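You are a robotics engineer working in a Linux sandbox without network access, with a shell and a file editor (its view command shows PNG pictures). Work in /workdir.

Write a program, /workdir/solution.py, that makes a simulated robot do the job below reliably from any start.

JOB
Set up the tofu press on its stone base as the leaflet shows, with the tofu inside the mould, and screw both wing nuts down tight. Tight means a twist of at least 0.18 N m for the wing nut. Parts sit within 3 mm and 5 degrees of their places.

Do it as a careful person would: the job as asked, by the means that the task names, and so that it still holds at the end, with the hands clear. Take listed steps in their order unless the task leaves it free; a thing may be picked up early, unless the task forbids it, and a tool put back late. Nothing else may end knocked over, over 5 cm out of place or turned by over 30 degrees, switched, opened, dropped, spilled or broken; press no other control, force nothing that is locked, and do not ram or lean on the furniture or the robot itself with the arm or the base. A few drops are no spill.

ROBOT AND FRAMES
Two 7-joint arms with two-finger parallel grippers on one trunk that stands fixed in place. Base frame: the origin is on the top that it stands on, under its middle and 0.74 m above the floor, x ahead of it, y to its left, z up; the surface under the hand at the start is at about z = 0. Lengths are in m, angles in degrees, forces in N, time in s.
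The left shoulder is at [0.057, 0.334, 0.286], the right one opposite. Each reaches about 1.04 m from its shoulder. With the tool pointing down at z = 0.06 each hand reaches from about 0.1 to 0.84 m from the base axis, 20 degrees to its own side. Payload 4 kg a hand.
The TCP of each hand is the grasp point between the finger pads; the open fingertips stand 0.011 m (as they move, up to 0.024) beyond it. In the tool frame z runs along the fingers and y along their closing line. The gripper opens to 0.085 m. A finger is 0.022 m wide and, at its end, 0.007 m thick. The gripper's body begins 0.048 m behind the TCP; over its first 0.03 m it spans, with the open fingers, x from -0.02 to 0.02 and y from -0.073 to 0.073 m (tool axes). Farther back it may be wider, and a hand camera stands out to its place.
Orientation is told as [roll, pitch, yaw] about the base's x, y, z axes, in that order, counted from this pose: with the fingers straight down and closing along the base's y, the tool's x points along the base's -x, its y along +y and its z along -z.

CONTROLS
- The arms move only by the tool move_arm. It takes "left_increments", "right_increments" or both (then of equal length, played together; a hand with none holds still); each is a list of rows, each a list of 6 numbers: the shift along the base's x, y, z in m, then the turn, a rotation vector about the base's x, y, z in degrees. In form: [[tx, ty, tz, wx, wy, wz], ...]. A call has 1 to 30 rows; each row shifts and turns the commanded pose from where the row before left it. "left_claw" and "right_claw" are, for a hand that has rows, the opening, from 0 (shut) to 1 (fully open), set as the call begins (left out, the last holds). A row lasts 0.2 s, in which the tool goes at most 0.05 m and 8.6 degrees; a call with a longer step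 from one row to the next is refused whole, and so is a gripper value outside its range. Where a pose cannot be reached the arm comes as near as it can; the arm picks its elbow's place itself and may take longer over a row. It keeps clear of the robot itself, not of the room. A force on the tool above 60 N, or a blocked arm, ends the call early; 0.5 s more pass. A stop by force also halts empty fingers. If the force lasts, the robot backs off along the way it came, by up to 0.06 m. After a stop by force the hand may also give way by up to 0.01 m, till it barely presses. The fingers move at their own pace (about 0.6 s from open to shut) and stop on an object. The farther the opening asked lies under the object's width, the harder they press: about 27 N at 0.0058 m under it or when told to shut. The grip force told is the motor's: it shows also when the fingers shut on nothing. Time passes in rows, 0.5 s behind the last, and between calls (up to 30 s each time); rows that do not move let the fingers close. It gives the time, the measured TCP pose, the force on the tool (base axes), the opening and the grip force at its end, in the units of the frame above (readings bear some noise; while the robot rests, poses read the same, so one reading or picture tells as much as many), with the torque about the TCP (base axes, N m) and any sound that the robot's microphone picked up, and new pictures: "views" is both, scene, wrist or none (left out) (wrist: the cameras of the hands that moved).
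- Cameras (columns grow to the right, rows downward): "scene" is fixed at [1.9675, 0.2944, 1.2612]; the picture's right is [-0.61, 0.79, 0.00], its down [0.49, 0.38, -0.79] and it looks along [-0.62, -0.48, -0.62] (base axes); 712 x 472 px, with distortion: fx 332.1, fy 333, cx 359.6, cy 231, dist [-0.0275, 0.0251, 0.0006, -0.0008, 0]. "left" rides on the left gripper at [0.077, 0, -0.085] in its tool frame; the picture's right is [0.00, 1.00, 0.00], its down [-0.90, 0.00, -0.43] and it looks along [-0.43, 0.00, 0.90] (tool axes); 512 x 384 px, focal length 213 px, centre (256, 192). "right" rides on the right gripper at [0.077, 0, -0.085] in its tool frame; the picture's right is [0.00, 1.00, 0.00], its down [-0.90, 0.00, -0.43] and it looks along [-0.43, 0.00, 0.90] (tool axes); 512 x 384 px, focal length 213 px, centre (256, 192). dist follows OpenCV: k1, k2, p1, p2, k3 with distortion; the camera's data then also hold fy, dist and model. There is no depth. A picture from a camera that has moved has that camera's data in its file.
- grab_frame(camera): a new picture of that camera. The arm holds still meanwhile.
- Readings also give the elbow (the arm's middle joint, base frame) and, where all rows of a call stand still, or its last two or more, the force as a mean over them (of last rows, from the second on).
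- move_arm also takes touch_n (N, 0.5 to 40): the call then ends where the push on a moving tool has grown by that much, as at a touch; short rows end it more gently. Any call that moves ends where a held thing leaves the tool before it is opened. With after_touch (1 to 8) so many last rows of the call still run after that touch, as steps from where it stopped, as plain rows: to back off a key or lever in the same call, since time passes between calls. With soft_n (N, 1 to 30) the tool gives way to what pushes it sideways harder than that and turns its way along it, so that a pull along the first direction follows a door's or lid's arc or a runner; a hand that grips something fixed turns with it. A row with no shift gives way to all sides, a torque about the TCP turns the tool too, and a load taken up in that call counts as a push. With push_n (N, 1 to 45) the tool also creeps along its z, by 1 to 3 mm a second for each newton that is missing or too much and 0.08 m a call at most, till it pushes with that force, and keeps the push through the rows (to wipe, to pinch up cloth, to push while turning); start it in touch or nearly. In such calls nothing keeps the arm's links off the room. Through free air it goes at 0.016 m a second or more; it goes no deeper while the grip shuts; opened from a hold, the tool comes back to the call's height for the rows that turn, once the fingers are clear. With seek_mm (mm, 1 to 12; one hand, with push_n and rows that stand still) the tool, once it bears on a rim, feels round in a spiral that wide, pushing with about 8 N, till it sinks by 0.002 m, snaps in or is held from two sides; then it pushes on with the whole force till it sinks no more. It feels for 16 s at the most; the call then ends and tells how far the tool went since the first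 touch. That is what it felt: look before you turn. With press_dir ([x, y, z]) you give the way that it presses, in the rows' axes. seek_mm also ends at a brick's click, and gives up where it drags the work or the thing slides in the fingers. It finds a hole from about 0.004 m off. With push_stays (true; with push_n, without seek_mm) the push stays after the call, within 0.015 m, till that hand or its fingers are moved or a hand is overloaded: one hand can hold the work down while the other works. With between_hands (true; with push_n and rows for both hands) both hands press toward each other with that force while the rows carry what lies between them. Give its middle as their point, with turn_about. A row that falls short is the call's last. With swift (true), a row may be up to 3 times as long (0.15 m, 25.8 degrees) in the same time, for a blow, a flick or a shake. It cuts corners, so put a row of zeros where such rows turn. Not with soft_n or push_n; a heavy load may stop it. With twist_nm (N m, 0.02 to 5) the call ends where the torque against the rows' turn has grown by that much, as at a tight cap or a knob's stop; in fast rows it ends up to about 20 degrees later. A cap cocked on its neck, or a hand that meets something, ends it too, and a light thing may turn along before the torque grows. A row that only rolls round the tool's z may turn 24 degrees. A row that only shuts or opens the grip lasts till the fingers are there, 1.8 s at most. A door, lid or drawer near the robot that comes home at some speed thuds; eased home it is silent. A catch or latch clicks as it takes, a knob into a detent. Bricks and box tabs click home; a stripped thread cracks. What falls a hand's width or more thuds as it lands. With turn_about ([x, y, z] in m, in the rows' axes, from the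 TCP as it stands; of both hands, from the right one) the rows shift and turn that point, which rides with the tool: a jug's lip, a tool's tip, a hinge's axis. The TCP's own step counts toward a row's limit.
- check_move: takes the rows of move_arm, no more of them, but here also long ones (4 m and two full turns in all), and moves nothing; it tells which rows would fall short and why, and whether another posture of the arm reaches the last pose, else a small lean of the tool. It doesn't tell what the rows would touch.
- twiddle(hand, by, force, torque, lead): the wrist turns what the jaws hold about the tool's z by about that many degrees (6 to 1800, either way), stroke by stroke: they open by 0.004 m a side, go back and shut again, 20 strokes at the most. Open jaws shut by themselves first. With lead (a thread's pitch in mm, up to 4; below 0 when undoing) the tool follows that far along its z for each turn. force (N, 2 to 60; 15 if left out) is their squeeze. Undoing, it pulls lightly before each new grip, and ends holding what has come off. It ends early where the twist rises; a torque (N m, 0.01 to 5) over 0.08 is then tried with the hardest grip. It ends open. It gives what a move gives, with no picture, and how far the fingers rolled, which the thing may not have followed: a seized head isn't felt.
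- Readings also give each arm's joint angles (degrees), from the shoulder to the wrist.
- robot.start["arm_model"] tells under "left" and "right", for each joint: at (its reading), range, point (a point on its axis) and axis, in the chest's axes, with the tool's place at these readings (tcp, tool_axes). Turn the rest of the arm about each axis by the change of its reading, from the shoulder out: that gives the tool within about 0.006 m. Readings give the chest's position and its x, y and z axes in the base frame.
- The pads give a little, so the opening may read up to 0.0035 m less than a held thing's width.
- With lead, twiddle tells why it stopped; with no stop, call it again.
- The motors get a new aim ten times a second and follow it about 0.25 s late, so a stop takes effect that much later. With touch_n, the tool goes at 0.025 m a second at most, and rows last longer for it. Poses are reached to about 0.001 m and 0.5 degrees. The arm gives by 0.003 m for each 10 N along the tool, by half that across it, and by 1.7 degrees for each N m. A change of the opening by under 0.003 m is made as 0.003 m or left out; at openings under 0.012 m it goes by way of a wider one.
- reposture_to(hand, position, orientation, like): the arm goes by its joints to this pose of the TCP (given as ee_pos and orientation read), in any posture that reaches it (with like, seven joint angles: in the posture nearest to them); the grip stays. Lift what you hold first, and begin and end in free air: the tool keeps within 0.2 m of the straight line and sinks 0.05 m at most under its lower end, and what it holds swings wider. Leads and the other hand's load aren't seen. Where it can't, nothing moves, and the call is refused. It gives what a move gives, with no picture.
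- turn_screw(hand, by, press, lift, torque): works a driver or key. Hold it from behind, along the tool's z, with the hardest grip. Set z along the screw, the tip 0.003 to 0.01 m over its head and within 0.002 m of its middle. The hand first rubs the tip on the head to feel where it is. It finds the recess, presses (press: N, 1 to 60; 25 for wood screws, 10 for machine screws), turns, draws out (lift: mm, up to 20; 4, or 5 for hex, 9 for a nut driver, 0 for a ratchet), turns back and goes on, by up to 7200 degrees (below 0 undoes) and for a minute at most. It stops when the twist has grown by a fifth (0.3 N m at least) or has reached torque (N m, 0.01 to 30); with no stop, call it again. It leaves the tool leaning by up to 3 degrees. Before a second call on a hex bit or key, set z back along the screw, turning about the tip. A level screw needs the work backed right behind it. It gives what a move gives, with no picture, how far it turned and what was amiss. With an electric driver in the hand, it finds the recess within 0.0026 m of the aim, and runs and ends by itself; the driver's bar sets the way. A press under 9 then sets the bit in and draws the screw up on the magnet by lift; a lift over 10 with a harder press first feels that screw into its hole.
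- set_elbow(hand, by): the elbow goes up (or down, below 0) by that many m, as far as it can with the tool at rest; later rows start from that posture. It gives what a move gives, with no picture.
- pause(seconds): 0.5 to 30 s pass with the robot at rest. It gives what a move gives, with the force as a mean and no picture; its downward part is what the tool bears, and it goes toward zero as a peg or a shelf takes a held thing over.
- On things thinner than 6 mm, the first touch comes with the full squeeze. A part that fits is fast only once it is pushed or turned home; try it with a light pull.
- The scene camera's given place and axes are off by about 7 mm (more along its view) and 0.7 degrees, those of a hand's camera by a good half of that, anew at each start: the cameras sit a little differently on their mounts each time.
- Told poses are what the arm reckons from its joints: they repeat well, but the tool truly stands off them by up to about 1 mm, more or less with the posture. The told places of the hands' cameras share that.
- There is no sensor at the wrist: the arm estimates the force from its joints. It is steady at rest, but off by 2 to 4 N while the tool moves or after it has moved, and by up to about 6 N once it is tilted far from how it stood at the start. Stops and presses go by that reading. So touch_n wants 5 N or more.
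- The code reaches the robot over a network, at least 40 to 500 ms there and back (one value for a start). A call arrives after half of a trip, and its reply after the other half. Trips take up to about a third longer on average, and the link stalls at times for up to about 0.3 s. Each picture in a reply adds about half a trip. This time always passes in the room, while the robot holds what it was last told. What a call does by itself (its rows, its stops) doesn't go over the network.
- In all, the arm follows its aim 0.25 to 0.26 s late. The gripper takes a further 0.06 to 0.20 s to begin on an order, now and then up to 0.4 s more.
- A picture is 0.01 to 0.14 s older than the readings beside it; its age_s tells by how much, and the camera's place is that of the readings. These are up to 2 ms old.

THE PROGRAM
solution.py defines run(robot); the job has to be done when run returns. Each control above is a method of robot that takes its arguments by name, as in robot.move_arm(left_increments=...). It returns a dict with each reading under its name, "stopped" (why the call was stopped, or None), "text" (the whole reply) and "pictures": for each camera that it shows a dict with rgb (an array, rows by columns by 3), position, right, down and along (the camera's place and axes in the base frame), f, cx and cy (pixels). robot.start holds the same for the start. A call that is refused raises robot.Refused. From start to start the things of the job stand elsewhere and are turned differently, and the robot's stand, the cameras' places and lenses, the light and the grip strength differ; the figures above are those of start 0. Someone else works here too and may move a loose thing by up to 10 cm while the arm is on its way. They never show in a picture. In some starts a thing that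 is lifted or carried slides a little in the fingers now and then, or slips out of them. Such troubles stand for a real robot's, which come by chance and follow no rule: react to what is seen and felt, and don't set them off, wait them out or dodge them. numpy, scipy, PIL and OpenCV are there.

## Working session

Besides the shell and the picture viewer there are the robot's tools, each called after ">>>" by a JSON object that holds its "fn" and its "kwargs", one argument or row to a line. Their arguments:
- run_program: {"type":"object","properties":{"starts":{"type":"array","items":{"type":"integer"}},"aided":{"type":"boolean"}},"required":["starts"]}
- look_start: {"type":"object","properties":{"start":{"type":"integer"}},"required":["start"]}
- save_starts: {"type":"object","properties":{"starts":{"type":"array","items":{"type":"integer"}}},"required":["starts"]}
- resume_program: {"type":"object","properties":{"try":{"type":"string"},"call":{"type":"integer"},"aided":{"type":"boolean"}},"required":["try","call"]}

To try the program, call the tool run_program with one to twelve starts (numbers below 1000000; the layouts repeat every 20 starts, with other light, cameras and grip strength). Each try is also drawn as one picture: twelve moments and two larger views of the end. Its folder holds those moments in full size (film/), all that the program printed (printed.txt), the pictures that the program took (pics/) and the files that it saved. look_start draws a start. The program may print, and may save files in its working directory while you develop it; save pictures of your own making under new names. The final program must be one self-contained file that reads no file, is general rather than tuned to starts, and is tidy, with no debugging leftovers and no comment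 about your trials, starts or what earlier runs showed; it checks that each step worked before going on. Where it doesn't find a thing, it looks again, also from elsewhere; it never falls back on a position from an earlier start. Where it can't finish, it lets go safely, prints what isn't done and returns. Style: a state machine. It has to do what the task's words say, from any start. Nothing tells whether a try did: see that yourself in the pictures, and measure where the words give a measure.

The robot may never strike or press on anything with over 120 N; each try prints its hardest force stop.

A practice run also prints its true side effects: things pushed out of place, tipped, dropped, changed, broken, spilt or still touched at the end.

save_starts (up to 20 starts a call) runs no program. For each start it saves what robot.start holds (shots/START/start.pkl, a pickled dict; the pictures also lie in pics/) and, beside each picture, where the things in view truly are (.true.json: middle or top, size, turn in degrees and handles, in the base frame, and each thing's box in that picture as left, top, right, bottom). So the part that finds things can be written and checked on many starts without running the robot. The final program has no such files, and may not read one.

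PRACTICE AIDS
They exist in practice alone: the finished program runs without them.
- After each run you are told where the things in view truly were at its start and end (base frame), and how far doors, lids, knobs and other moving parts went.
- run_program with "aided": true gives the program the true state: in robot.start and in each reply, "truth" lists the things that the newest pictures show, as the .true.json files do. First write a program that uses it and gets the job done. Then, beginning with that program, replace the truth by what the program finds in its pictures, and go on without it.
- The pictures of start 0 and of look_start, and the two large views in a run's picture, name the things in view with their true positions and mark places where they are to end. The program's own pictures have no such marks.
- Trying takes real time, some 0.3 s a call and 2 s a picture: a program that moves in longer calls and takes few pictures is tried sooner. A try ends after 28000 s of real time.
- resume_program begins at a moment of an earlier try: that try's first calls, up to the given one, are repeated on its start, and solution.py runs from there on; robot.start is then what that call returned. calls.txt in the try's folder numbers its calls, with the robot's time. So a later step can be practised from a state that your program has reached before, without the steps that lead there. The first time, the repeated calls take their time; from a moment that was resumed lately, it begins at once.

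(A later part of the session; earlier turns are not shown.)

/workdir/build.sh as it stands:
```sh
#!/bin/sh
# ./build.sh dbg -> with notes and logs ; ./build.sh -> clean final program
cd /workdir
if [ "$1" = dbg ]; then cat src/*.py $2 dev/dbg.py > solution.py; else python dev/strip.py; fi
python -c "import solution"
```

```bash
cd /workdir && ./n 024 477 900 'next_part|carry|release|inspect |plan [a-z]|pick [a-z]|examine [a-z]|recover|screw|watch' | cut -c1-130 | head -120
```

```text
 483 examine 0.57 [445.77 321.35 13.99] [-0.19 0.98 0.01] T[-1 0 0]/90
 483 plan [('left', 'pass on', 0, 41, [440, 264, 99]), ('right', 'fit', 0, 57, [400, 34, 141])]
 490 pick 0.68 [0.34 0.34 -0.04] 19.20 21.30 [0.2 0.3 0.8]
 495 take_over wing nut
 503 pick 0.35 [-0.2 -0.37 -0.1] 43.60 20.80 [0. 1.2 -0.1]
 511 lower wing nut
 522 start_thread wing nut
 528 stroke 1 -5.70 [-0.7 -1. 1.1] 0.01 28.40
 535 stroke 2 -5.50 [0.2 1.1 0.6] -0.03 28.40
 542 stroke 3 -5.90 [0.5 -0.5 0.7] 0.11 28.40
 549 stroke 4 -5.80 [-0.3 -0.8 1.] 0.01 28.40
 556 stroke 5 -6.30 [-0.6 0.1 0.3] 0.02 28.40
 563 stroke 6 -6.30 [-0.5 0.1 0.5] 0.00 28.40
 570 stroke 7 -6.20 [0. 2.5 1.1] -0.01 28.40
 577 stroke 8 -6.20 [0.4 0.4 0.3] -0.01 28.40
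 584 stroke 9 -6.10 [-0.8 -0.9 0.8] -0.09 28.40
 591 stroke 10 -6.30 [0.1 0. 1.4] -0.12 28.40
 598 stroke 11 -5.90 [-0.3 0.5 0.6] -0.09 28.40
 605 stroke 12 -5.70 [-1.6 -0.2 0.4] 0.04 29.10
 610 stop: stopped in row 17 (right hand): the torque grew by the amount asked; the commanded pose is now the measured one
 615 twists [0. 0.51 0.55 0.54 0.67 0.76]
 615 stroke 13 -217.00 [0. 1. -0.2] 0.76 31.60
 616 stop: stopped in row 3 (right hand): the held thing left the tool; the commanded pose is now the measured one
 626 INSPECT wing nut 0.54 [0.29 -0.97 -1.2] [-1.39 0.68 2.62] T[-1 0 1]/0
 632 examine 0.64 [413.93 -173.09 12.2] [0.31 0.95 -0.06] T[-1 2 2]/90
 632 plan [('right', 'pass on', 0, 25, [437, -267, 101]), ('left', 'fit', 0, 36, [603, -16, 142])]
 639 pick 0.59 [0.18 -0.42 0.72] 20.40 20.40 [-0.4 -0.3 1.2]
 644 take_over wing nut
 653 pick 0.53 [-0.4 1.13 0.95] 43.60 20.90 [3.2 -0.2 2.]
 661 lower wing nut
 680 start_thread wing nut
 686 stroke 1 -86.10 [1.6 -1.3 -0.4] 0.02 28.10
 693 stroke 2 -85.20 [0.7 -1.4 -0.8] 0.06 28.10
 700 stroke 3 -85.40 [-1.1 0.5 -0.6] 0.10 28.10
 707 stroke 4 -85.10 [-1.1 -1.3 -0.8] 0.02 28.10
 714 stroke 5 -85.30 [0.8 0.5 -0.1] 0.09 28.10
 721 stroke 6 -85.10 [1.3 -1. -0.2] 0.12 28.10
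 728 stroke 7 -85.80 [1.4 -0.2 -0.1] 0.07 28.10
 735 stroke 8 -85.70 [-0.2 -0.7 0.] 0.05 28.10
 742 stroke 9 -85.70 [1.1 -1.8 -0.4] -0.04 28.10
 749 stroke 10 -85.60 [0.2 -1.5 0.2] 0.01 28.10
 756 stroke 11 -85.30 [1.1 -0.6 -0.8] -0.03 28.10
 763 stroke 12 -84.70 [0. -0.6 -0.4] 0.50 30.80
 764 stop: stopped in row 3 (left hand): the held thing left the tool; the commanded pose is now the measured one
 769 stop: stopped in row 10 (left hand): the torque grew by the amount asked; the commanded pose is now the measured one
 772 twists [0. 0.45 0.55 0.66]
 772 stroke 13 91.20 [1.6 2.3 -0.4] 0.66 31.60
 773 stop: stopped in row 4 (left hand): the held thing left the tool; the commanded pose is now the measured one
 783 INSPECT wing nut 0.43 [-1.1 -1.25 0.91] [-0.57 1.13 1.15] T[-1 0 -1]/0
 783 finish []
 785 cpu 8.91
```

```bash
cd /workdir; ./build.sh dbg; cat > s <<'E'
#!/bin/bash
# ./s RUN : one-line summaries of troubles per start
for d in $(ls -d /workdir/runs/$1_* | sort -V); do echo "== $(basename $d) $(grep -ac INSPECT $d/notes.txt) insp, blocked: $(awk '/^ *[0-9]+ lower/{k=$3$4} /BLOCKED/{gsub(/[^a-z]/,"",k); printf "%s:%d ",substr(k,1,5),$3}' $d/notes.txt) $(grep -a -c 'finish' $d/notes.txt) fin"; grep -aE "PRINT|SOUND|check:|Error" $d/notes.txt | sed -E 's/ +/ /g' | cut -c1-${2:-110} | head -${3:-8}; grep -a -A12 Traceback $d/printed.txt | tail -3; done
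E
chmod +x s
```

```text
(no output)
```

>>> {"fn": "run_program", "kwargs": {
  "starts": [2,3,4,5,6,7,8,9,10,11,12,13],
  "aided": true
}}

```text
start 2: the program ran to its end; ended at 595 s after 530 calls; force stops 0; side effects: none; picture: runs/025_start2/film.png
truly, at the start (base frame, m): stone press base middle [0.501, 0.053, 0.076], turned 171.0 degrees; drain board middle [0.579, -0.257, 0.019], turned 91.0 degrees; block of tofu middle [0.468, -0.31, 0.023], turned 91.0 degrees; pressing board middle [0.287, -0.287, 0.019], turned 132.0 degrees; round pressure block middle [0.479, -0.182, 0.023], turned 123.0 degrees; press crossbar middle [0.475, 0.45, 0.02], turned -180.0 degrees; long mould board middle [0.49, 0.33, 0.035], turned 90.0 degrees; short mould board middle [0.59, 0.33, 0.035], turned 90.0 degrees; long mould board middle [0.44, 0.33, 0.035], turned 90.0 degrees; short mould board middle [0.54, 0.33, 0.035], turned 90.0 degrees; wing nut middle [0.354, -0.16, 0.014], turned 177.0 degrees; wing nut middle [0.403, 0.335, 0.014], turned 67.0 degrees; mould board tray middle [0.475, 0.365, 0.009], turned 90.0 degrees; tofu tray middle [0.499, -0.259, 0.007], turned 91.0 degrees; tofu press leaflet middle [0.186, 0.041, 0.133], turned 91.0 degrees
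truly, at the end (base frame, m): stone press base middle [0.501, 0.053, 0.076], turned 171.0 degrees; drain board middle [0.501, 0.053, 0.036], turned -9.0 degrees; pressing board middle [0.5, 0.054, 0.092], turned 171.0 degrees; round pressure block middle [0.5, 0.054, 0.102], turned 111.0 degrees; press crossbar middle [0.501, 0.052, 0.128], turned 171.0 degrees; long mould board middle [0.495, 0.019, 0.06], turned 171.0 degrees; short mould board middle [0.446, 0.061, 0.06], turned 81.0 degrees; long mould board middle [0.506, 0.086, 0.06], turned 171.0 degrees; short mould board middle [0.555, 0.044, 0.06], turned 80.0 degrees; wing nut middle [0.404, 0.338, 0.014], turned 67.0 degrees; mould board tray middle [0.475, 0.365, 0.009], turned 90.0 degrees; patchwork cloth middle [0.271, 0.633, 0.024], its own corners [[0.268, 0.645, 0.006], [0.3, 0.749, 0.006], [0.241, 0.596, 0.031], [0.302, 0.58, 0.014]], 15% lying open; flat bamboo basket middle [0.295, 0.645, 0.018], turned 90.0 degrees; tofu press leaflet middle [0.186, 0.041, 0.133], turned 91.0 degrees; tofu tray middle [0.499, -0.259, 0.007], turned 91.0 degrees
494 wing nut: no grip is free
500 wing nut: no grip is free
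506 wing nut: no grip is free
512 wing nut: no grip is free
518 wing nut: no grip is free
524 wing nut: no grip is free
530 wing nut: no grip is free

start 3: the program ran to its end; ended at 470 s after 437 calls; force stops 0; side effects: tofu board is still touched; picture: runs/025_start3/film.png
truly, at the start (base frame, m): stone press base middle [0.524, 0.03, 0.076], turned 96.0 degrees; drain board middle [0.606, -0.285, 0.019], turned 87.0 degrees; block of tofu middle [0.491, -0.329, 0.023], turned 87.0 degrees; pressing board middle [0.411, -0.325, 0.024], turned 87.0 degrees; round pressure block middle [0.502, -0.188, 0.023], turned -48.0 degrees; press crossbar middle [0.525, 0.4, 0.02], turned -180.0 degrees; long mould board middle [0.54, 0.28, 0.035], turned 90.0 degrees; short mould board middle [0.64, 0.28, 0.035], turned 90.0 degrees; long mould board middle [0.49, 0.28, 0.035], turned 90.0 degrees; short mould board middle [0.59, 0.28, 0.035], turned 90.0 degrees; wing nut middle [0.427, -0.223, 0.014], turned -101.0 degrees; wing nut middle [0.416, 0.238, 0.014], turned 10.0 degrees; mould board tray middle [0.525, 0.315, 0.009], turned 90.0 degrees; tofu press leaflet middle [0.24, 0.02, 0.133], turned 90.0 degrees; tofu tray middle [0.526, -0.281, 0.007], turned 87.0 degrees
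truly, at the end (base frame, m): stone press base middle [0.524, 0.03, 0.076], turned 96.0 degrees; drain board middle [0.524, 0.03, 0.036], turned 96.0 degrees; block of tofu middle [0.526, 0.029, 0.055], turned 97.0 degrees; pressing board middle [0.522, 0.03, 0.091], turned 97.0 degrees; round pressure block middle [0.502, -0.188, 0.023], turned -48.0 degrees; press crossbar middle [0.525, 0.4, 0.02], turned 180.0 degrees; long mould board middle [0.49, 0.026, 0.06], turned 97.0 degrees; short mould board middle [0.517, 0.085, 0.06], turned -174.0 degrees; long mould board middle [0.558, 0.033, 0.06], turned 96.0 degrees; short mould board middle [0.53, -0.025, 0.06], turned -174.0 degrees; wing nut middle [0.426, -0.226, 0.014], turned -101.0 degrees; wing nut middle [0.419, 0.238, 0.014], turned 10.0 degrees; tofu press leaflet middle [0.24, 0.02, 0.133], turned 90.0 degrees; mould board tray middle [0.525, 0.315, 0.009], turned 90.0 degrees; patchwork cloth middle [0.321, 0.583, 0.024], its own corners [[0.318, 0.595, 0.006], [0.35, 0.699, 0.006], [0.291, 0.546, 0.031], [0.352, 0.53, 0.014]], 15% lying open; flat bamboo basket middle [0.345, 0.595, 0.018], turned 90.0 degrees
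437 pressing board: it does not go home

start 4: the program ran to its end; ended at 679 s after 628 calls; force stops 0; side effects: tofu nut1 is still touched; picture: runs/025_start4/film.png
truly, at the start (base frame, m): stone press base middle [0.513, -0.023, 0.076], turned 168.0 degrees; drain board middle [0.57, -0.319, 0.019], turned 92.0 degrees; block of tofu middle [0.459, -0.372, 0.023], turned 92.0 degrees; pressing board middle [0.378, -0.374, 0.024], turned 92.0 degrees; round pressure block middle [0.453, -0.252, 0.023], turned 92.0 degrees; press crossbar middle [0.475, 0.35, 0.02], turned -180.0 degrees; long mould board middle [0.49, 0.23, 0.035], turned 90.0 degrees; short mould board middle [0.59, 0.23, 0.035], turned 90.0 degrees; long mould board middle [0.44, 0.23, 0.035], turned 90.0 degrees; short mould board middle [0.54, 0.23, 0.035], turned 90.0 degrees; wing nut middle [0.258, -0.3, 0.009], turned -87.0 degrees; wing nut middle [0.34, 0.16, 0.014], turned 29.0 degrees; tofu tray middle [0.49, -0.321, 0.007], turned 92.0 degrees; mould board tray middle [0.475, 0.265, 0.009], turned 90.0 degrees; tofu press leaflet middle [0.184, 0.001, 0.133], turned 93.0 degrees
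truly, at the end (base frame, m): stone press base middle [0.513, -0.023, 0.076], turned 168.0 degrees; drain board middle [0.512, -0.022, 0.036], turned 168.0 degrees; pressing board middle [0.512, -0.023, 0.093], turned 168.0 degrees; round pressure block middle [0.512, -0.023, 0.102], turned 77.0 degrees; press crossbar middle [0.512, -0.023, 0.128], turned 168.0 degrees; long mould board middle [0.505, -0.056, 0.06], turned 168.0 degrees; short mould board middle [0.458, -0.011, 0.06], turned 78.0 degrees; long mould board middle [0.519, 0.011, 0.06], turned 168.0 degrees; short mould board middle [0.566, -0.034, 0.06], turned 77.0 degrees; wing nut middle [0.258, -0.3, 0.009], turned -87.0 degrees; wing nut middle [0.41, -0.002, 0.167], turned 12.0 degrees; tofu press leaflet middle [0.184, 0.001, 0.133], turned 93.0 degrees; patchwork cloth middle [0.27, 0.533, 0.024], its own corners [[0.267, 0.545, 0.006], [0.3, 0.649, 0.006], [0.241, 0.496, 0.031], [0.302, 0.48, 0.014]], 15% lying open; mould board tray middle [0.475, 0.265, 0.009], turned 90.0 degrees; flat bamboo basket middle [0.295, 0.545, 0.018], turned 90.0 degrees; tofu tray middle [0.49, -0.321, 0.007], turned 92.0 degrees
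65 drain board: the fingers met something
74 drain board: it is not where it was seen
628 wing nut: it does not go home

start 5: the program ran to its end; ended at 211 s after 163 calls; force stops 0; side effects: tofu drain is still touched; picture: runs/025_start5/film.png
truly, at the start (base frame, m): stone press base middle [0.512, 0.013, 0.076], turned -166.0 degrees; drain board middle [0.603, -0.258, 0.019], turned 102.0 degrees; block of tofu middle [0.504, -0.331, 0.023], turned 102.0 degrees; pressing board middle [0.296, -0.265, 0.019], turned -168.0 degrees; round pressure block middle [0.476, -0.214, 0.023], turned 102.0 degrees; press crossbar middle [0.525, 0.4, 0.02], turned -180.0 degrees; long mould board middle [0.54, 0.28, 0.035], turned 90.0 degrees; short mould board middle [0.64, 0.28, 0.035], turned 90.0 degrees; long mould board middle [0.49, 0.28, 0.035], turned 90.0 degrees; short mould board middle [0.59, 0.28, 0.035], turned 90.0 degrees; wing nut middle [0.407, -0.197, 0.014], turned 117.0 degrees; wing nut middle [0.298, 0.286, 0.009], turned 40.0 degrees; tofu press leaflet middle [0.24, 0.02, 0.133], turned 90.0 degrees; mould board tray middle [0.525, 0.315, 0.009], turned 90.0 degrees; tofu tray middle [0.525, -0.275, 0.007], turned 102.0 degrees
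truly, at the end (base frame, m): stone press base middle [0.512, 0.013, 0.076], turned -166.0 degrees; drain board middle [0.512, 0.013, 0.037], turned -166.0 degrees; block of tofu middle [0.504, -0.331, 0.023], turned 102.0 degrees; pressing board middle [0.296, -0.265, 0.019], turned -168.0 degrees; round pressure block middle [0.476, -0.214, 0.023], turned 102.0 degrees; press crossbar middle [0.525, 0.4, 0.02], turned -180.0 degrees; long mould board middle [0.54, 0.28, 0.035], turned 90.0 degrees; short mould board middle [0.64, 0.28, 0.035], turned 90.0 degrees; long mould board middle [0.49, 0.28, 0.035], turned 90.0 degrees; short mould board middle [0.59, 0.28, 0.035], turned 90.0 degrees; wing nut middle [0.407, -0.197, 0.014], turned 117.0 degrees; wing nut middle [0.298, 0.286, 0.009], turned 40.0 degrees; tofu tray middle [0.525, -0.275, 0.007], turned 102.0 degrees; tofu press leaflet middle [0.24, 0.02, 0.133], turned 90.0 degrees; patchwork cloth middle [0.321, 0.583, 0.024], its own corners [[0.318, 0.595, 0.006], [0.35, 0.699, 0.006], [0.291, 0.546, 0.031], [0.352, 0.53, 0.014]], 15% lying open; flat bamboo basket middle [0.345, 0.595, 0.018], turned 90.0 degrees
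163 drain board: it does not go home

start 6: the program ran to its end; ended at 746 s after 590 calls; force stops 0; side effects: tofu nut1 is still touched; picture: runs/025_start6/film.png
truly, at the start (base frame, m): stone press base middle [0.468, -0.024, 0.076], turned -92.0 degrees; drain board middle [0.57, -0.316, 0.019], turned 95.0 degrees; block of tofu middle [0.462, -0.375, 0.023], turned 95.0 degrees; pressing board middle [0.381, -0.381, 0.024], turned 95.0 degrees; round pressure block middle [0.467, -0.262, 0.023], turned 90.0 degrees; press crossbar middle [0.547, 0.369, 0.02], turned -175.0 degrees; long mould board middle [0.49, 0.23, 0.035], turned 90.0 degrees; short mould board middle [0.59, 0.23, 0.035], turned 90.0 degrees; long mould board middle [0.44, 0.23, 0.035], turned 90.0 degrees; short mould board middle [0.54, 0.23, 0.035], turned 90.0 degrees; wing nut middle [0.346, -0.295, 0.014], turned 165.0 degrees; wing nut middle [0.383, 0.167, 0.014], turned -29.0 degrees; mould board tray middle [0.475, 0.265, 0.009], turned 90.0 degrees; tofu tray middle [0.49, -0.323, 0.007], turned 95.0 degrees; tofu press leaflet middle [0.199, -0.037, 0.133], turned 89.0 degrees
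truly, at the end (base frame, m): stone press base middle [0.468, -0.024, 0.076], turned -92.0 degrees; drain board middle [0.468, -0.025, 0.036], turned 88.0 degrees; pressing board middle [0.468, -0.024, 0.093], turned 88.0 degrees; round pressure block middle [0.468, -0.025, 0.102], turned 114.0 degrees; press crossbar middle [0.468, -0.024, 0.128], turned 88.0 degrees; long mould board middle [0.433, -0.024, 0.06], turned 88.0 degrees; short mould board middle [0.466, -0.08, 0.06], turned 178.0 degrees; long mould board middle [0.502, -0.026, 0.06], turned 88.0 degrees; short mould board middle [0.47, 0.03, 0.06], turned 179.0 degrees; wing nut middle [0.346, -0.295, 0.014], turned 165.0 degrees; wing nut middle [0.359, 0.161, 0.014], turned -28.0 degrees; mould board tray middle [0.475, 0.265, 0.009], turned 90.0 degrees; tofu press leaflet middle [0.199, -0.037, 0.133], turned 89.0 degrees; tofu tray middle [0.49, -0.323, 0.007], turned 95.0 degrees; patchwork cloth middle [0.27, 0.533, 0.024], its own corners [[0.267, 0.545, 0.006], [0.3, 0.649, 0.006], [0.241, 0.496, 0.031], [0.302, 0.48, 0.014]], 15% lying open; flat bamboo basket middle [0.295, 0.545, 0.018], turned 90.0 degrees
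372 pressing board: it is not where it was seen
510 wing nut: the fingers did not close on it
526 wing nut: the fingers did not close on it
542 wing nut: the fingers did not close on it
558 wing nut: the fingers did not close on it
574 wing nut: the fingers did not close on it
590 wing nut: the fingers did not close on it

start 7: the program ran to its end; ended at 476 s after 385 calls; force stops 0; side effects: tofu short0 is still touched; picture: runs/025_start7/film.png
truly, at the start (base frame, m): stone press base middle [0.515, 0.017, 0.076], turned -36.0 degrees; drain board middle [0.618, -0.279, 0.019], turned 94.0 degrees; block of tofu middle [0.509, -0.336, 0.023], turned 94.0 degrees; pressing board middle [0.428, -0.342, 0.024], turned 94.0 degrees; round pressure block middle [0.515, -0.207, 0.023], turned 121.0 degrees; press crossbar middle [0.525, 0.4, 0.02], turned -180.0 degrees; long mould board middle [0.54, 0.28, 0.035], turned 90.0 degrees; short mould board middle [0.64, 0.28, 0.035], turned 90.0 degrees; long mould board middle [0.49, 0.28, 0.035], turned 90.0 degrees; short mould board middle [0.59, 0.28, 0.035], turned 90.0 degrees; wing nut middle [0.39, -0.189, 0.014], turned 100.0 degrees; wing nut middle [0.436, 0.211, 0.014], turned -141.0 degrees; tofu press leaflet middle [0.248, -0.018, 0.133], turned 91.0 degrees; mould board tray middle [0.525, 0.315, 0.009], turned 90.0 degrees; tofu tray middle [0.538, -0.284, 0.007], turned 94.0 degrees
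truly, at the end (base frame, m): stone press base middle [0.515, 0.017, 0.076], turned -36.0 degrees; drain board middle [0.515, 0.016, 0.036], turned 144.0 degrees; block of tofu middle [0.516, 0.017, 0.056], turned 144.0 degrees; pressing board middle [0.428, -0.342, 0.024], turned 94.0 degrees; round pressure block middle [0.515, -0.207, 0.023], turned 121.0 degrees; press crossbar middle [0.525, 0.4, 0.02], turned 180.0 degrees; long mould board middle [0.495, -0.012, 0.06], turned 143.0 degrees; short mould board middle [0.559, -0.017, 0.06], turned 54.0 degrees; long mould board middle [0.535, 0.043, 0.06], turned 143.0 degrees; short mould board middle [0.59, 0.28, 0.035], turned 90.0 degrees; wing nut middle [0.438, 0.213, 0.014], turned -141.0 degrees; tofu tray middle [0.538, -0.284, 0.007], turned 94.0 degrees; tofu press leaflet middle [0.248, -0.018, 0.133], turned 91.0 degrees; mould board tray middle [0.525, 0.315, 0.009], turned 90.0 degrees
385 short board: it does not go home

start 8: the program ran to its end; ended at 496 s after 354 calls; force stops 0; side effects: tofu short1 is still touched; picture: runs/025_start8/film.png
truly, at the start (base frame, m): stone press base middle [0.523, -0.083, 0.076], turned -176.0 degrees; drain board middle [0.617, -0.351, 0.019], turned 88.0 degrees; block of tofu middle [0.503, -0.397, 0.023], turned 88.0 degrees; pressing board middle [0.422, -0.394, 0.024], turned 88.0 degrees; round pressure block middle [0.513, -0.252, 0.023], turned -131.0 degrees; press crossbar middle [0.525, 0.3, 0.02], turned -180.0 degrees; long mould board middle [0.54, 0.18, 0.035], turned 90.0 degrees; short mould board middle [0.64, 0.18, 0.035], turned 90.0 degrees; long mould board middle [0.49, 0.18, 0.035], turned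 90.0 degrees; short mould board middle [0.59, 0.18, 0.035], turned 90.0 degrees; wing nut middle [0.335, -0.337, 0.009], turned -59.0 degrees; wing nut middle [0.396, 0.146, 0.014], turned 176.0 degrees; tofu tray middle [0.537, -0.348, 0.007], turned 88.0 degrees; mould board tray middle [0.525, 0.215, 0.009], turned 90.0 degrees; tofu press leaflet middle [0.241, -0.071, 0.133], turned 89.0 degrees; patchwork cloth middle [0.321, 0.483, 0.024], its own corners [[0.318, 0.495, 0.006], [0.35, 0.599, 0.006], [0.291, 0.446, 0.031], [0.352, 0.43, 0.014]], 15% lying open
truly, at the end (base frame, m): stone press base middle [0.523, -0.083, 0.076], turned -176.0 degrees; drain board middle [0.523, -0.083, 0.036], turned 3.0 degrees; block of tofu middle [0.523, -0.082, 0.056], turned -177.0 degrees; pressing board middle [0.422, -0.394, 0.024], turned 88.0 degrees; round pressure block middle [0.513, -0.252, 0.023], turned -131.0 degrees; press crossbar middle [0.525, 0.3, 0.02], turned 180.0 degrees; long mould board middle [0.521, -0.049, 0.06], turned -177.0 degrees; short mould board middle [0.468, -0.086, 0.06], turned 93.0 degrees; long mould board middle [0.525, -0.117, 0.06], turned -177.0 degrees; short mould board middle [0.578, -0.081, 0.06], turned 93.0 degrees; wing nut middle [0.335, -0.337, 0.009], turned -59.0 degrees; wing nut middle [0.399, 0.146, 0.014], turned 176.0 degrees; mould board tray middle [0.525, 0.215, 0.009], turned 90.0 degrees; tofu tray middle [0.537, -0.348, 0.007], turned 88.0 degrees; tofu press leaflet middle [0.241, -0.071, 0.133], turned 89.0 degrees
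354 short board: it does not go home

start 9: the program ran to its end; ended at 1070 s after 631 calls; force stops 0; side effects: tofu nut0 is still touched; picture: runs/025_start9/film.png
truly, at the start (base frame, m): stone press base middle [0.522, 0.015, 0.076], turned -62.0 degrees; drain board middle [0.574, -0.282, 0.019], turned 91.0 degrees; block of tofu middle [0.463, -0.335, 0.023], turned 91.0 degrees; pressing board middle [0.376, -0.216, 0.024], turned -92.0 degrees; round pressure block middle [0.477, -0.214, 0.023], turned -2.0 degrees; press crossbar middle [0.45, 0.406, 0.02], turned -180.0 degrees; long mould board middle [0.49, 0.28, 0.035], turned 90.0 degrees; short mould board middle [0.59, 0.28, 0.035], turned 90.0 degrees; long mould board middle [0.44, 0.28, 0.035], turned 90.0 degrees; short mould board middle [0.54, 0.28, 0.035], turned 90.0 degrees; wing nut middle [0.272, -0.292, 0.009], turned 71.0 degrees; wing nut middle [0.34, 0.326, 0.014], turned 10.0 degrees; mould board tray middle [0.475, 0.315, 0.009], turned 90.0 degrees; tofu press leaflet middle [0.189, 0.013, 0.133], turned 88.0 degrees; tofu tray middle [0.494, -0.284, 0.007], turned 91.0 degrees
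truly, at the end (base frame, m): stone press base middle [0.522, 0.015, 0.076], turned -62.0 degrees; drain board middle [0.522, 0.016, 0.036], turned 118.0 degrees; pressing board middle [0.522, 0.016, 0.093], turned -62.0 degrees; round pressure block middle [0.521, 0.016, 0.102], turned -2.0 degrees; press crossbar middle [0.521, 0.015, 0.128], turned 118.0 degrees; long mould board middle [0.553, 0.031, 0.06], turned 118.0 degrees; short mould board middle [0.497, 0.064, 0.06], turned -152.0 degrees; long mould board middle [0.493, 0.0, 0.06], turned 118.0 degrees; short mould board middle [0.548, -0.033, 0.06], turned -152.0 degrees; wing nut middle [0.272, -0.293, 0.089], turned 74.0 degrees; wing nut middle [0.571, -0.076, 0.146], turned -43.0 degrees; tofu tray middle [0.494, -0.284, 0.007], turned 91.0 degrees; tofu press leaflet middle [0.189, 0.013, 0.133], turned 88.0 degrees; patchwork cloth middle [0.271, 0.583, 0.024], its own corners [[0.268, 0.595, 0.006], [0.3, 0.699, 0.006], [0.241, 0.546, 0.031], [0.302, 0.53, 0.014]], 15% lying open; mould board tray middle [0.475, 0.315, 0.009], turned 90.0 degrees; flat bamboo basket middle [0.295, 0.595, 0.018], turned 90.0 degrees
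619 wing nut: the right arm cannot reach its goal
621 wing nut: the right arm cannot reach its goal
623 wing nut: the right arm cannot reach its goal
625 wing nut: the right arm cannot reach its goal
627 wing nut: the right arm cannot reach its goal
629 wing nut: the right arm cannot reach its goal
631 wing nut: the right arm cannot reach its goal

start 10: the program ran to its end; ended at 308 s after 289 calls; force stops 0; side effects: tofu long0 is still touched; picture: runs/025_start10/film.png
truly, at the start (base frame, m): stone press base middle [0.536, 0.008, 0.076], turned 2.0 degrees; drain board middle [0.609, -0.268, 0.019], turned 89.0 degrees; block of tofu middle [0.496, -0.317, 0.023], turned 89.0 degrees; pressing board middle [0.415, -0.316, 0.024], turned 89.0 degrees; round pressure block middle [0.511, -0.168, 0.023], turned -144.0 degrees; press crossbar middle [0.603, 0.413, 0.02], turned -11.0 degrees; long mould board middle [0.54, 0.28, 0.035], turned 90.0 degrees; short mould board middle [0.64, 0.28, 0.035], turned 90.0 degrees; long mould board middle [0.49, 0.28, 0.035], turned 90.0 degrees; short mould board middle [0.59, 0.28, 0.035], turned 90.0 degrees; wing nut middle [0.301, -0.316, 0.009], turned 174.0 degrees; wing nut middle [0.438, 0.355, 0.014], turned 26.0 degrees; tofu tray middle [0.529, -0.267, 0.007], turned 89.0 degrees; tofu press leaflet middle [0.242, 0.043, 0.133], turned 89.0 degrees; mould board tray middle [0.525, 0.315, 0.009], turned 90.0 degrees
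truly, at the end (base frame, m): stone press base middle [0.536, 0.008, 0.076], turned 2.0 degrees; drain board middle [0.537, 0.009, 0.036], turned 3.0 degrees; block of tofu middle [0.536, 0.009, 0.056], turned 2.0 degrees; pressing board middle [0.415, -0.316, 0.024], turned 89.0 degrees; round pressure block middle [0.511, -0.168, 0.023], turned -144.0 degrees; press crossbar middle [0.603, 0.413, 0.02], turned -11.0 degrees; long mould board middle [0.536, 0.042, 0.06], turned -177.0 degrees; short mould board middle [0.64, 0.28, 0.035], turned 90.0 degrees; long mould board middle [0.49, 0.28, 0.035], turned 90.0 degrees; short mould board middle [0.59, 0.28, 0.035], turned 90.0 degrees; wing nut middle [0.301, -0.316, 0.009], turned 174.0 degrees; wing nut middle [0.435, 0.354, 0.014], turned 26.0 degrees; tofu press leaflet middle [0.242, 0.043, 0.133], turned 89.0 degrees; mould board tray middle [0.525, 0.315, 0.009], turned 90.0 degrees; tofu tray middle [0.529, -0.267, 0.007], turned 89.0 degrees
71 drain board: it slipped out of the fingers
289 long board: it does not go home

start 11: the program ran to its end; ended at 203 s after 140 calls; force stops 0; side effects: none; picture: runs/025_start11/film.png
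truly, at the start (base frame, m): stone press base middle [0.501, 0.067, 0.076], turned -145.0 degrees; drain board middle [0.584, -0.218, 0.019], turned 90.0 degrees; block of tofu middle [0.472, -0.268, 0.023], turned 90.0 degrees; pressing board middle [0.391, -0.268, 0.024], turned 90.0 degrees; round pressure block middle [0.49, -0.175, 0.023], turned 2.0 degrees; press crossbar middle [0.475, 0.45, 0.02], turned -180.0 degrees; long mould board middle [0.49, 0.33, 0.035], turned 90.0 degrees; short mould board middle [0.59, 0.33, 0.035], turned 90.0 degrees; long mould board middle [0.44, 0.33, 0.035], turned 90.0 degrees; short mould board middle [0.54, 0.33, 0.035], turned 90.0 degrees; wing nut middle [0.361, -0.146, 0.014], turned -175.0 degrees; wing nut middle [0.342, 0.308, 0.014], turned -135.0 degrees; tofu press leaflet middle [0.189, -0.041, 0.133], turned 93.0 degrees; mould board tray middle [0.475, 0.365, 0.009], turned 90.0 degrees; tofu tray middle [0.504, -0.218, 0.007], turned 90.0 degrees
truly, at the end (base frame, m): stone press base middle [0.501, 0.067, 0.076], turned -145.0 degrees; drain board middle [0.584, -0.218, 0.019], turned 90.0 degrees; block of tofu middle [0.472, -0.268, 0.023], turned 90.0 degrees; pressing board middle [0.391, -0.268, 0.024], turned 90.0 degrees; round pressure block middle [0.49, -0.175, 0.023], turned 2.0 degrees; press crossbar middle [0.475, 0.45, 0.02], turned -180.0 degrees; long mould board middle [0.49, 0.33, 0.035], turned 90.0 degrees; short mould board middle [0.59, 0.33, 0.035], turned 90.0 degrees; long mould board middle [0.44, 0.33, 0.035], turned 90.0 degrees; short mould board middle [0.54, 0.33, 0.035], turned 90.0 degrees; wing nut middle [0.361, -0.146, 0.014], turned -175.0 degrees; wing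 nut middle [0.342, 0.308, 0.014], turned -135.0 degrees; tofu tray middle [0.504, -0.218, 0.007], turned 90.0 degrees; tofu press leaflet middle [0.189, -0.041, 0.133], turned 93.0 degrees; mould board tray middle [0.475, 0.365, 0.009], turned 90.0 degrees
44 drain board: the left arm cannot reach its goal
60 drain board: the left arm cannot reach its goal
76 drain board: the left arm cannot reach its goal
92 drain board: the left arm cannot reach its goal
108 drain board: the left arm cannot reach its goal
124 drain board: the left arm cannot reach its goal
140 drain board: the left arm cannot reach its goal

start 12: the program ran to its end; ended at 780 s after 534 calls; force stops 0; side effects: tofu nut1 is still touched; picture: runs/025_start12/film.png
truly, at the start (base frame, m): stone press base middle [0.58, -0.03, 0.076], turned 38.0 degrees; drain board middle [0.61, -0.321, 0.019], turned 92.0 degrees; block of tofu middle [0.499, -0.374, 0.023], turned 92.0 degrees; pressing board middle [0.409, -0.346, 0.024], turned -94.0 degrees; round pressure block middle [0.493, -0.254, 0.023], turned 92.0 degrees; press crossbar middle [0.525, 0.35, 0.02], turned -180.0 degrees; long mould board middle [0.54, 0.23, 0.035], turned 90.0 degrees; short mould board middle [0.64, 0.23, 0.035], turned 90.0 degrees; long mould board middle [0.49, 0.23, 0.035], turned 90.0 degrees; short mould board middle [0.59, 0.23, 0.035], turned 90.0 degrees; wing nut middle [0.325, -0.33, 0.009], turned 67.0 degrees; wing nut middle [0.32, 0.262, 0.009], turned 139.0 degrees; tofu tray middle [0.53, -0.323, 0.007], turned 92.0 degrees; mould board tray middle [0.525, 0.265, 0.009], turned 90.0 degrees; tofu press leaflet middle [0.24, -0.03, 0.133], turned 90.0 degrees
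truly, at the end (base frame, m): stone press base middle [0.58, -0.03, 0.076], turned 38.0 degrees; drain board middle [0.58, -0.03, 0.036], turned 38.0 degrees; pressing board middle [0.58, -0.03, 0.093], turned -143.0 degrees; round pressure block middle [0.58, -0.03, 0.102], turned 67.0 degrees; press crossbar middle [0.58, -0.031, 0.128], turned -142.0 degrees; long mould board middle [0.56, -0.003, 0.06], turned -143.0 degrees; short mould board middle [0.537, -0.064, 0.06], turned 128.0 degrees; long mould board middle [0.601, -0.057, 0.06], turned -143.0 degrees; short mould board middle [0.624, 0.003, 0.06], turned 128.0 degrees; wing nut middle [0.325, -0.33, 0.009], turned 67.0 degrees; wing nut middle [0.324, 0.263, 0.067], turned 126.0 degrees; mould board tray middle [0.525, 0.265, 0.009], turned 90.0 degrees; patchwork cloth middle [0.32, 0.533, 0.024], its own corners [[0.317, 0.545, 0.006], [0.35, 0.649, 0.006], [0.291, 0.497, 0.031], [0.352, 0.48, 0.014]], 15% lying open; tofu press leaflet middle [0.24, -0.03, 0.133], turned 90.0 degrees; flat bamboo basket middle [0.345, 0.545, 0.018], turned 90.0 degrees; tofu tray middle [0.53, -0.323, 0.007], turned 92.0 degrees
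447 crossbar: the left hand did not reach its goal (stopped in row 4 (left hand): the held thing left the tool; the commanded pose is now the measured one)
456 crossbar: it is not where it was seen
526 wing nut: the left arm cannot reach its goal
528 wing nut: the left arm cannot reach its goal
530 wing nut: the left arm cannot reach its goal
532 wing nut: the left arm cannot reach its goal
534 wing nut: the left arm cannot reach its goal

start 13: the program ran to its end; ended at 153 s after 98 calls; force stops 0; side effects: none; picture: runs/025_start13/film.png
truly, at the start (base frame, m): stone press base middle [0.532, 0.034, 0.076], turned -12.0 degrees; drain board middle [0.605, -0.225, 0.019], turned 90.0 degrees; block of tofu middle [0.493, -0.275, 0.023], turned 90.0 degrees; pressing board middle [0.412, -0.275, 0.024], turned 90.0 degrees; round pressure block middle [0.49, -0.155, 0.023], turned 90.0 degrees; press crossbar middle [0.535, 0.44, 0.02], turned -1.0 degrees; long mould board middle [0.54, 0.33, 0.035], turned 90.0 degrees; short mould board middle [0.64, 0.33, 0.035], turned 90.0 degrees; long mould board middle [0.49, 0.33, 0.035], turned 90.0 degrees; short mould board middle [0.59, 0.33, 0.035], turned 90.0 degrees; wing nut middle [0.307, -0.191, 0.009], turned -88.0 degrees; wing nut middle [0.427, 0.306, 0.014], turned -169.0 degrees; mould board tray middle [0.525, 0.365, 0.009], turned 90.0 degrees; tofu tray middle [0.525, -0.225, 0.007], turned 90.0 degrees; tofu press leaflet middle [0.244, 0.069, 0.133], turned 90.0 degrees; patchwork cloth middle [0.321, 0.633, 0.024], its own corners [[0.318, 0.645, 0.006], [0.35, 0.749, 0.006], [0.291, 0.596, 0.031], [0.352, 0.58, 0.014]], 15% lying open
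truly, at the end (base frame, m): stone press base middle [0.532, 0.034, 0.076], turned -12.0 degrees; drain board middle [0.605, -0.225, 0.019], turned 90.0 degrees; block of tofu middle [0.493, -0.275, 0.023], turned 90.0 degrees; pressing board middle [0.412, -0.275, 0.024], turned 90.0 degrees; round pressure block middle [0.49, -0.155, 0.023], turned 90.0 degrees; press crossbar middle [0.535, 0.44, 0.02], turned -1.0 degrees; long mould board middle [0.54, 0.33, 0.035], turned 90.0 degrees; short mould board middle [0.64, 0.33, 0.035], turned 90.0 degrees; long mould board middle [0.49, 0.33, 0.035], turned 90.0 degrees; short mould board middle [0.59, 0.33, 0.035], turned 90.0 degrees; wing nut middle [0.307, -0.191, 0.009], turned -88.0 degrees; wing nut middle [0.427, 0.306, 0.014], turned -169.0 degrees; mould board tray middle [0.525, 0.365, 0.009], turned 90.0 degrees; tofu press leaflet middle [0.244, 0.069, 0.133], turned 90.0 degrees; tofu tray middle [0.525, -0.225, 0.007], turned 90.0 degrees
38 drain board: the left arm cannot reach its goal
48 drain board: the left arm cannot reach its goal
58 drain board: the left arm cannot reach its goal
68 drain board: the left arm cannot reach its goal
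78 drain board: the left arm cannot reach its goal
88 drain board: the left arm cannot reach its goal
98 drain board: the left arm cannot reach its goal
```

```bash
cd /workdir && ./s 025
```

```text
== 025_start2 9 insp, blocked:  0 fin
 494 PRINT wing nut: no grip is free
 500 PRINT wing nut: no grip is free
 506 PRINT wing nut: no grip is free
 512 PRINT wing nut: no grip is free
 518 PRINT wing nut: no grip is free
 524 PRINT wing nut: no grip is free
 530 PRINT wing nut: no grip is free
== 025_start3 6 insp, blocked: short:2 press:6 press:7 press:6 press:6 press:5 press:5 press:6 press:5 press:4  0 fin
 437 PRINT pressing board: it does not go home
== 025_start4 9 insp, blocked: wingn:7 wingn:7 wingn:7 wingn:7 wingn:6 wingn:7 wingn:6 wingn:6 wingn:6  0 fin
 65 PRINT drain board: the fingers met something
 74 PRINT drain board: it is not where it was seen
 628 PRINT wing nut: it does not go home
== 025_start5 0 insp, blocked: drain:5 drain:4 drain:4 drain:5 drain:5 drain:5 drain:5 drain:5 drain:6  0 fin
 163 PRINT drain board: it does not go home
== 025_start6 9 insp, blocked:  0 fin
 372 PRINT pressing board: it is not where it was seen
 510 PRINT wing nut: the fingers did not close on it
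 526 PRINT wing nut: the fingers did not close on it
 542 PRINT wing nut: the fingers did not close on it
 558 PRINT wing nut: the fingers did not close on it
 574 PRINT wing nut: the fingers did not close on it
 590 PRINT wing nut: the fingers did not close on it
== 025_start7 4 insp, blocked: longb:4 longb:4 longb:3 longb:3 longb:3 longb:2 longb:2 short:41 short:9 short:7 short:7 short:7 short:7 short:7 short:7 short:7  0 fin
 385 PRINT short board: it does not go home
== 025_start8 5 insp, blocked: short:7 short:6 short:4 short:4 short:4 short:5 short:4 short:4 short:4  0 fin
 354 PRINT short board: it does not go home
== 025_start9 10 insp, blocked:  0 fin
 619 check: right hand would fall short: row 3, 4 (row 3: joint 4 at its end (1 is at the shoulder); short by 
 619 PRINT wing nut: the right arm cannot reach its goal
 621 check: right hand would fall short: row 3, 4 (row 3: joint 4 at its end (1 is at the shoulder); short by 
 621 PRINT wing nut: the right arm cannot reach its goal
 623 check: right hand would fall short: row 3, 4 (row 3: joint 4 at its end (1 is at the shoulder); short by 
 623 PRINT wing nut: the right arm cannot reach its goal
 625 check: right hand would fall short: row 3, 4 (row 3: joint 4 at its end (1 is at the shoulder); short by 
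 625 PRINT wing nut: the right arm cannot reach its goal
== 025_start10 2 insp, blocked: tofu:8 tofu:8 tofu:2 longb:4 longb:4 longb:4 longb:4 longb:3 longb:3 longb:3 longb:2 longb:2  0 fin
 71 PRINT drain board: it slipped out of the fingers
 289 PRINT long board: it does not go home
== 025_start11 0 insp, blocked:  0 fin
 44 check: left hand would fall short: row 2, 3, 4 (row 2: joint 1 at its end (1 is at the shoulder); short by
 44 PRINT drain board: the left arm cannot reach its goal
 60 check: left hand would fall short: row 2, 3, 4 (row 2: joint 1 at its end (1 is at the shoulder); short by
 60 PRINT drain board: the left arm cannot reach its goal
 76 check: left hand would fall short: row 2, 3, 4 (row 2: joint 1 at its end (1 is at the shoulder); short by
 76 PRINT drain board: the left arm cannot reach its goal
 92 check: left hand would fall short: row 2, 3, 4 (row 2: joint 1 at its end (1 is at the shoulder); short by
 92 PRINT drain board: the left arm cannot reach its goal
== 025_start12 9 insp, blocked: cross:3  0 fin
 447 PRINT crossbar: the left hand did not reach its goal (stopped in row 4 (left hand): the held thing left t
 456 PRINT crossbar: it is not where it was seen
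 526 check: left hand would fall short: row 3, 4 (row 3: joint 4 at its end (1 is at the shoulder); short by 0
 526 PRINT wing nut: the left arm cannot reach its goal
 528 check: left hand would fall short: row 3, 4 (row 3: joint 4 at its end (1 is at the shoulder); short by 0
 528 PRINT wing nut: the left arm cannot reach its goal
 530 check: left hand would fall short: row 3, 4 (row 3: joint 4 at its end (1 is at the shoulder); short by 0
 530 PRINT wing nut: the left arm cannot reach its goal
== 025_start13 0 insp, blocked:  0 fin
 38 check: left hand would fall short: row 3 (row 3: joint 1 at its end (1 is at the shoulder); short by 0.01 
 38 PRINT drain board: the left arm cannot reach its goal
 48 check: left hand would fall short: row 3 (row 3: joint 1 at its end (1 is at the shoulder); short by 0.008
 48 PRINT drain board: the left arm cannot reach its goal
 58 check: left hand would fall short: row 3 (row 3: joint 1 at its end (1 is at the shoulder); short by 0.012
 58 PRINT drain board: the left arm cannot reach its goal
 68 check: left hand would fall short: row 3 (row 3: joint 1 at its end (1 is at the shoulder); short by 0.012
 68 PRINT drain board: the left arm cannot reach its goal
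```

```bash
cd /workdir
X='next_part|carry|release|inspect |plan [a-z]|pick [a-z]|examine [a-z]|recover|screw|try_again|lower '; echo "$X" > X; ./n 025_start5 55 110 "$X"; echo; ./n 025_start10 55 135 "$X"
```

```text
 60 examine 0.79 [602.97 -257.59 18.76] [0. 0. 1.] T[0 0 0]/0
 60 plan [('right', 'fit', 0, 66, [511, 12, 21])]
 67 pick 0.80 [0.5 -0.47 0.96] 13.90 41.60 [-0.3 -4.7 -1.5]
 70 watch 0.61 0.00 chg [1.01 -0.22 -0.27] [0.23 0.03 0.12] err [24.15 -285.01 2.09] [0.07 0.22 -91.64] F -4.30 T[0 -1 0]/0
 73 watch 0.33 0.30 chg [0.44 0.23 -0.13] [-0.08 -0.84 0.06] err [-0.15 -0.5 22.22] [-0. -0.2 0.07] F -1.90 T[0 -1 -7]/3
 75 watch 0.33 0.39 chg [0.32 0.05 -0.25] [0.59 -0.14 -0.08] err [0.33 -0.19 12.61] [0.1 -0.14 0.09] F -1.00 T[0 -1 -7]/3
 77 watch 0.35 0.47 chg [0.21 -0.11 -0.15] [0.91 -0.27 -0.02] err [0.08 0.23 10.62] [0.41 0.34 0.08] F -1.80 T[0 -2 -7]/3
 79 watch 0.35 0.38 chg [0.09 -0.14 -0.2] [0.78 -0.37 0.02] err [0.59 0.22 9.77] [0.55 0.17 0.03] F -0.90 T[0 -2 -8]/2
 81 watch 0.32 0.41 chg [-0.11 -0.17 -0.07] [0.16 -0.31 -0.1] err [-0.09 0.15 8.29] [0.32 0.25 -0.03] F 0.10 T[0 -1 -6]/2
 83 watch 0.30 0.41 chg [-0.14 -0.69 0.11] [0.17 0.11 -0.18] err [-0.13 -0.78 4.74] [0.31 0.18 0.06] F 3.70 T[-1 -1 -4]/0
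 85 watch 0.30 0.42 chg [-0.13 -0.65 0.03] [0.26 0.14 -0.07] err [-0.43 -0.66 4.64] [0.25 0.16 0.16] F 1.20 T[-1 -1 -4]/0
 85 BLOCKED 5.12
 87 watch 0.33 0.45 chg [-0.05 -0.62 -0.03] [0.46 0.07 -0.06] err [-0.19 -0.19 12.35] [0.18 0.18 0.13] F -4.30 T[0 -1 -4]/0
 89 watch 0.34 0.44 chg [-0.1 -0.2 0.01] [0.29 -0.03 -0.06] err [-0.42 0.56 10.25] [0.3 0.14 -0.31] F -5.00 T[0 -1 -4]/0
 91 watch 0.34 0.43 chg [-0.06 -0.16 0.01] [0.33 -0. -0.01] err [0.05 -0.47 8.23] [0.29 0.13 0.24] F -4.10 T[0 -1 -4]/0
 93 watch 0.34 0.36 chg [-0.09 -0.09 0.02] [0.08 -0.01 -0.03] err [0.44 0.91 7.64] [-0.02 -0.27 -0.27] F -3.70 T[1 -1 -4]/1
 95 watch 0.34 0.46 chg [-0.04 -0.04 0.02] [0.17 -0.04 -0.02] err [-0.03 -0.43 7.32] [0.31 0.14 0.18] F -3.90 T[0 -1 -4]/0
 97 watch 0.33 0.44 chg [0.07 0.02 -0.17] [-0.37 0.22 0.01] err [0.12 -0.32 4.29] [0.32 0.07 0.21] F -0.80 T[0 -1 -4]/0
 99 watch 0.32 0.45 chg [0.06 0.03 -0.23] [-0.35 0.27 0.01] err [-0.15 -0.19 4.21] [0.27 0.03 0.22] F -1.90 T[0 -1 -4]/0
 99 BLOCKED 4.52
 101 watch 0.32 0.41 chg [-0.02 -0.12 -0.12] [0.1 0.08 -0.04] err [-0.07 -0.12 12.25] [0.2 0.04 0.18] F -4.20 T[0 -1 -4]/0
 103 watch 0.33 0.45 chg [-0.04 -0.18 -0.05] [0.1 -0.08 -0.01] err [-0.37 -0.21 9.79] [-0.04 -0.14 -0.15] F -2.80 T[0 -1 -4]/0
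 105 watch 0.32 0.37 chg [0.02 0.1 -0.05] [-0.45 0.15 0.01] err [0.41 0.26 7.05] [-0.43 -0.26 -0.15] F -2.10 T[0 -1 -4]/1
 107 watch 0.33 0.40 chg [-0.03 -0.07 -0.33] [0. 0.05 -0.02] err [0.34 0.34 4.24] [-0.24 -0.22 -0.14] F 0.40 T[0 -1 -4]/0
 109 watch 0.32 0.44 chg [-0.01 0.03 -0.41] [-0.05 0.04 0.01] err [0.22 0.24 4.18] [-0.31 -0.33 -0.15] F -0.20 T[0 -1 -4]/0
 109 BLOCKED 4.97

 60 examine 0.81 [607.61 -267.83 18.19] [-0. 0. 1.] T[1 0 1]/0
 60 plan [('right', 'fit', 0, 65, [535, 7, 21])]
 67 pick 0.78 [0.06 0.16 0.2] 14.10 44.90 [-0.1 -1.5 0.]
 69 stop: stopped in row 4 (right hand): the held thing left the tool; the commanded pose is now the measured one
 71 PRINT drain board: it slipped out of the fingers
 80 examine 0.81 [609.12 -267.97 18.3] [-0. 0. 1.] T[1 0 1]/0
 80 plan [('right', 'fit', 0, 65, [535, 7, 21])]
 87 pick 0.80 [-0.16 0.15 -0.28] 14.10 44.70 [0.8 -1.2 1.5]
 90 watch 0.76 0.00 chg [-0.48 -0.22 0.26] [-0.35 0.06 -0.34] err [63.27 -278.73 3.68] [0.04 0.28 89.17] F -1.80 T[1 1 1]/0
 93 watch 0.80 0.31 chg [-0.4 -0.19 0.2] [-0.05 -0.14 -0.27] err [-0.5 -0.29 21.35] [0.04 0.16 -0.24] F -0.10 T[2 0 1]/0
 95 watch 0.80 0.39 chg [-0.17 -0.09 0.1] [-0. -0.09 -0.1] err [0.58 -0.62 12.43] [-0.01 0.3 -0.34] F 0.40 T[1 0 1]/0
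 97 watch 0.81 0.36 chg [-0.11 -0.07 0.07] [-0.02 -0.08 -0.07] err [0.29 -0.71 10.41] [0.01 0.32 -0.31] F 0.60 T[1 -1 1]/0
 99 watch 0.81 0.39 chg [-0.01 -0. 0.02] [0.04 0.02 0.02] err [0.21 0.18 8.35] [0.02 -0.42 0.31] F -1.00 T[1 0 1]/1
 101 watch 0.81 0.40 chg [0. 0.03 -0.03] [-0.05 0.01 -0.01] err [0.01 -0.02 2.31] [0. -0.35 0.33] F 0.00 T[2 -1 1]/1
 103 watch 0.82 0.47 chg [-0.04 0.04 -0.06] [-0.11 -0.07 -0.05] err [0.35 -0.03 0.11] [0.17 0.17 -0.44] F 1.20 T[1 -1 1]/0
 105 watch 0.82 0.51 chg [-0.07 -0.01 -0.15] [0.13 -0.18 -0.02] err [0.26 0.36 -0.1] [0.04 0.13 0.05] F 3.50 T[1 0 1]/0
 113 INSPECT drain board 0.83 [0.02 0.42 -0.4] [-0.08 0.05 0.29] T[1 0 1]/0
 119 examine 0.86 [495.33 -316.38 22.22] [-0.01 0.01 1.] T[1 -1 1]/0
 119 plan [('right', 'fit', 0, 61, [535, 9, 37])]
 126 pick 0.89 [0.11 -0.21 0.54] 45.90 2.80 [1. -0.1 4.1]
 129 watch 0.71 0.00 chg [0.18 -0.33 0.18] [-0.49 -0.21 -0.59] err [-57.35 -324.51 -14.09] [-0.11 0.47 87.12] F -2.30 T[1 0 1]/0
 132 watch 0.15 0.59 chg [-0.13 0.36 0.15] [0.53 -0.35 -2.91] err [0.4 0.82 17.14] [0.06 0.42 0.61] F 0.00 T[2 0 -8]/1
 134 watch 0.13 0.56 chg [0.61 1.24 0.21] [0.64 -0.74 0.11] err [0.23 -0.79 8.97] [0.28 -0.07 0.03] F 1.00 T[1 0 -8]/0
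```

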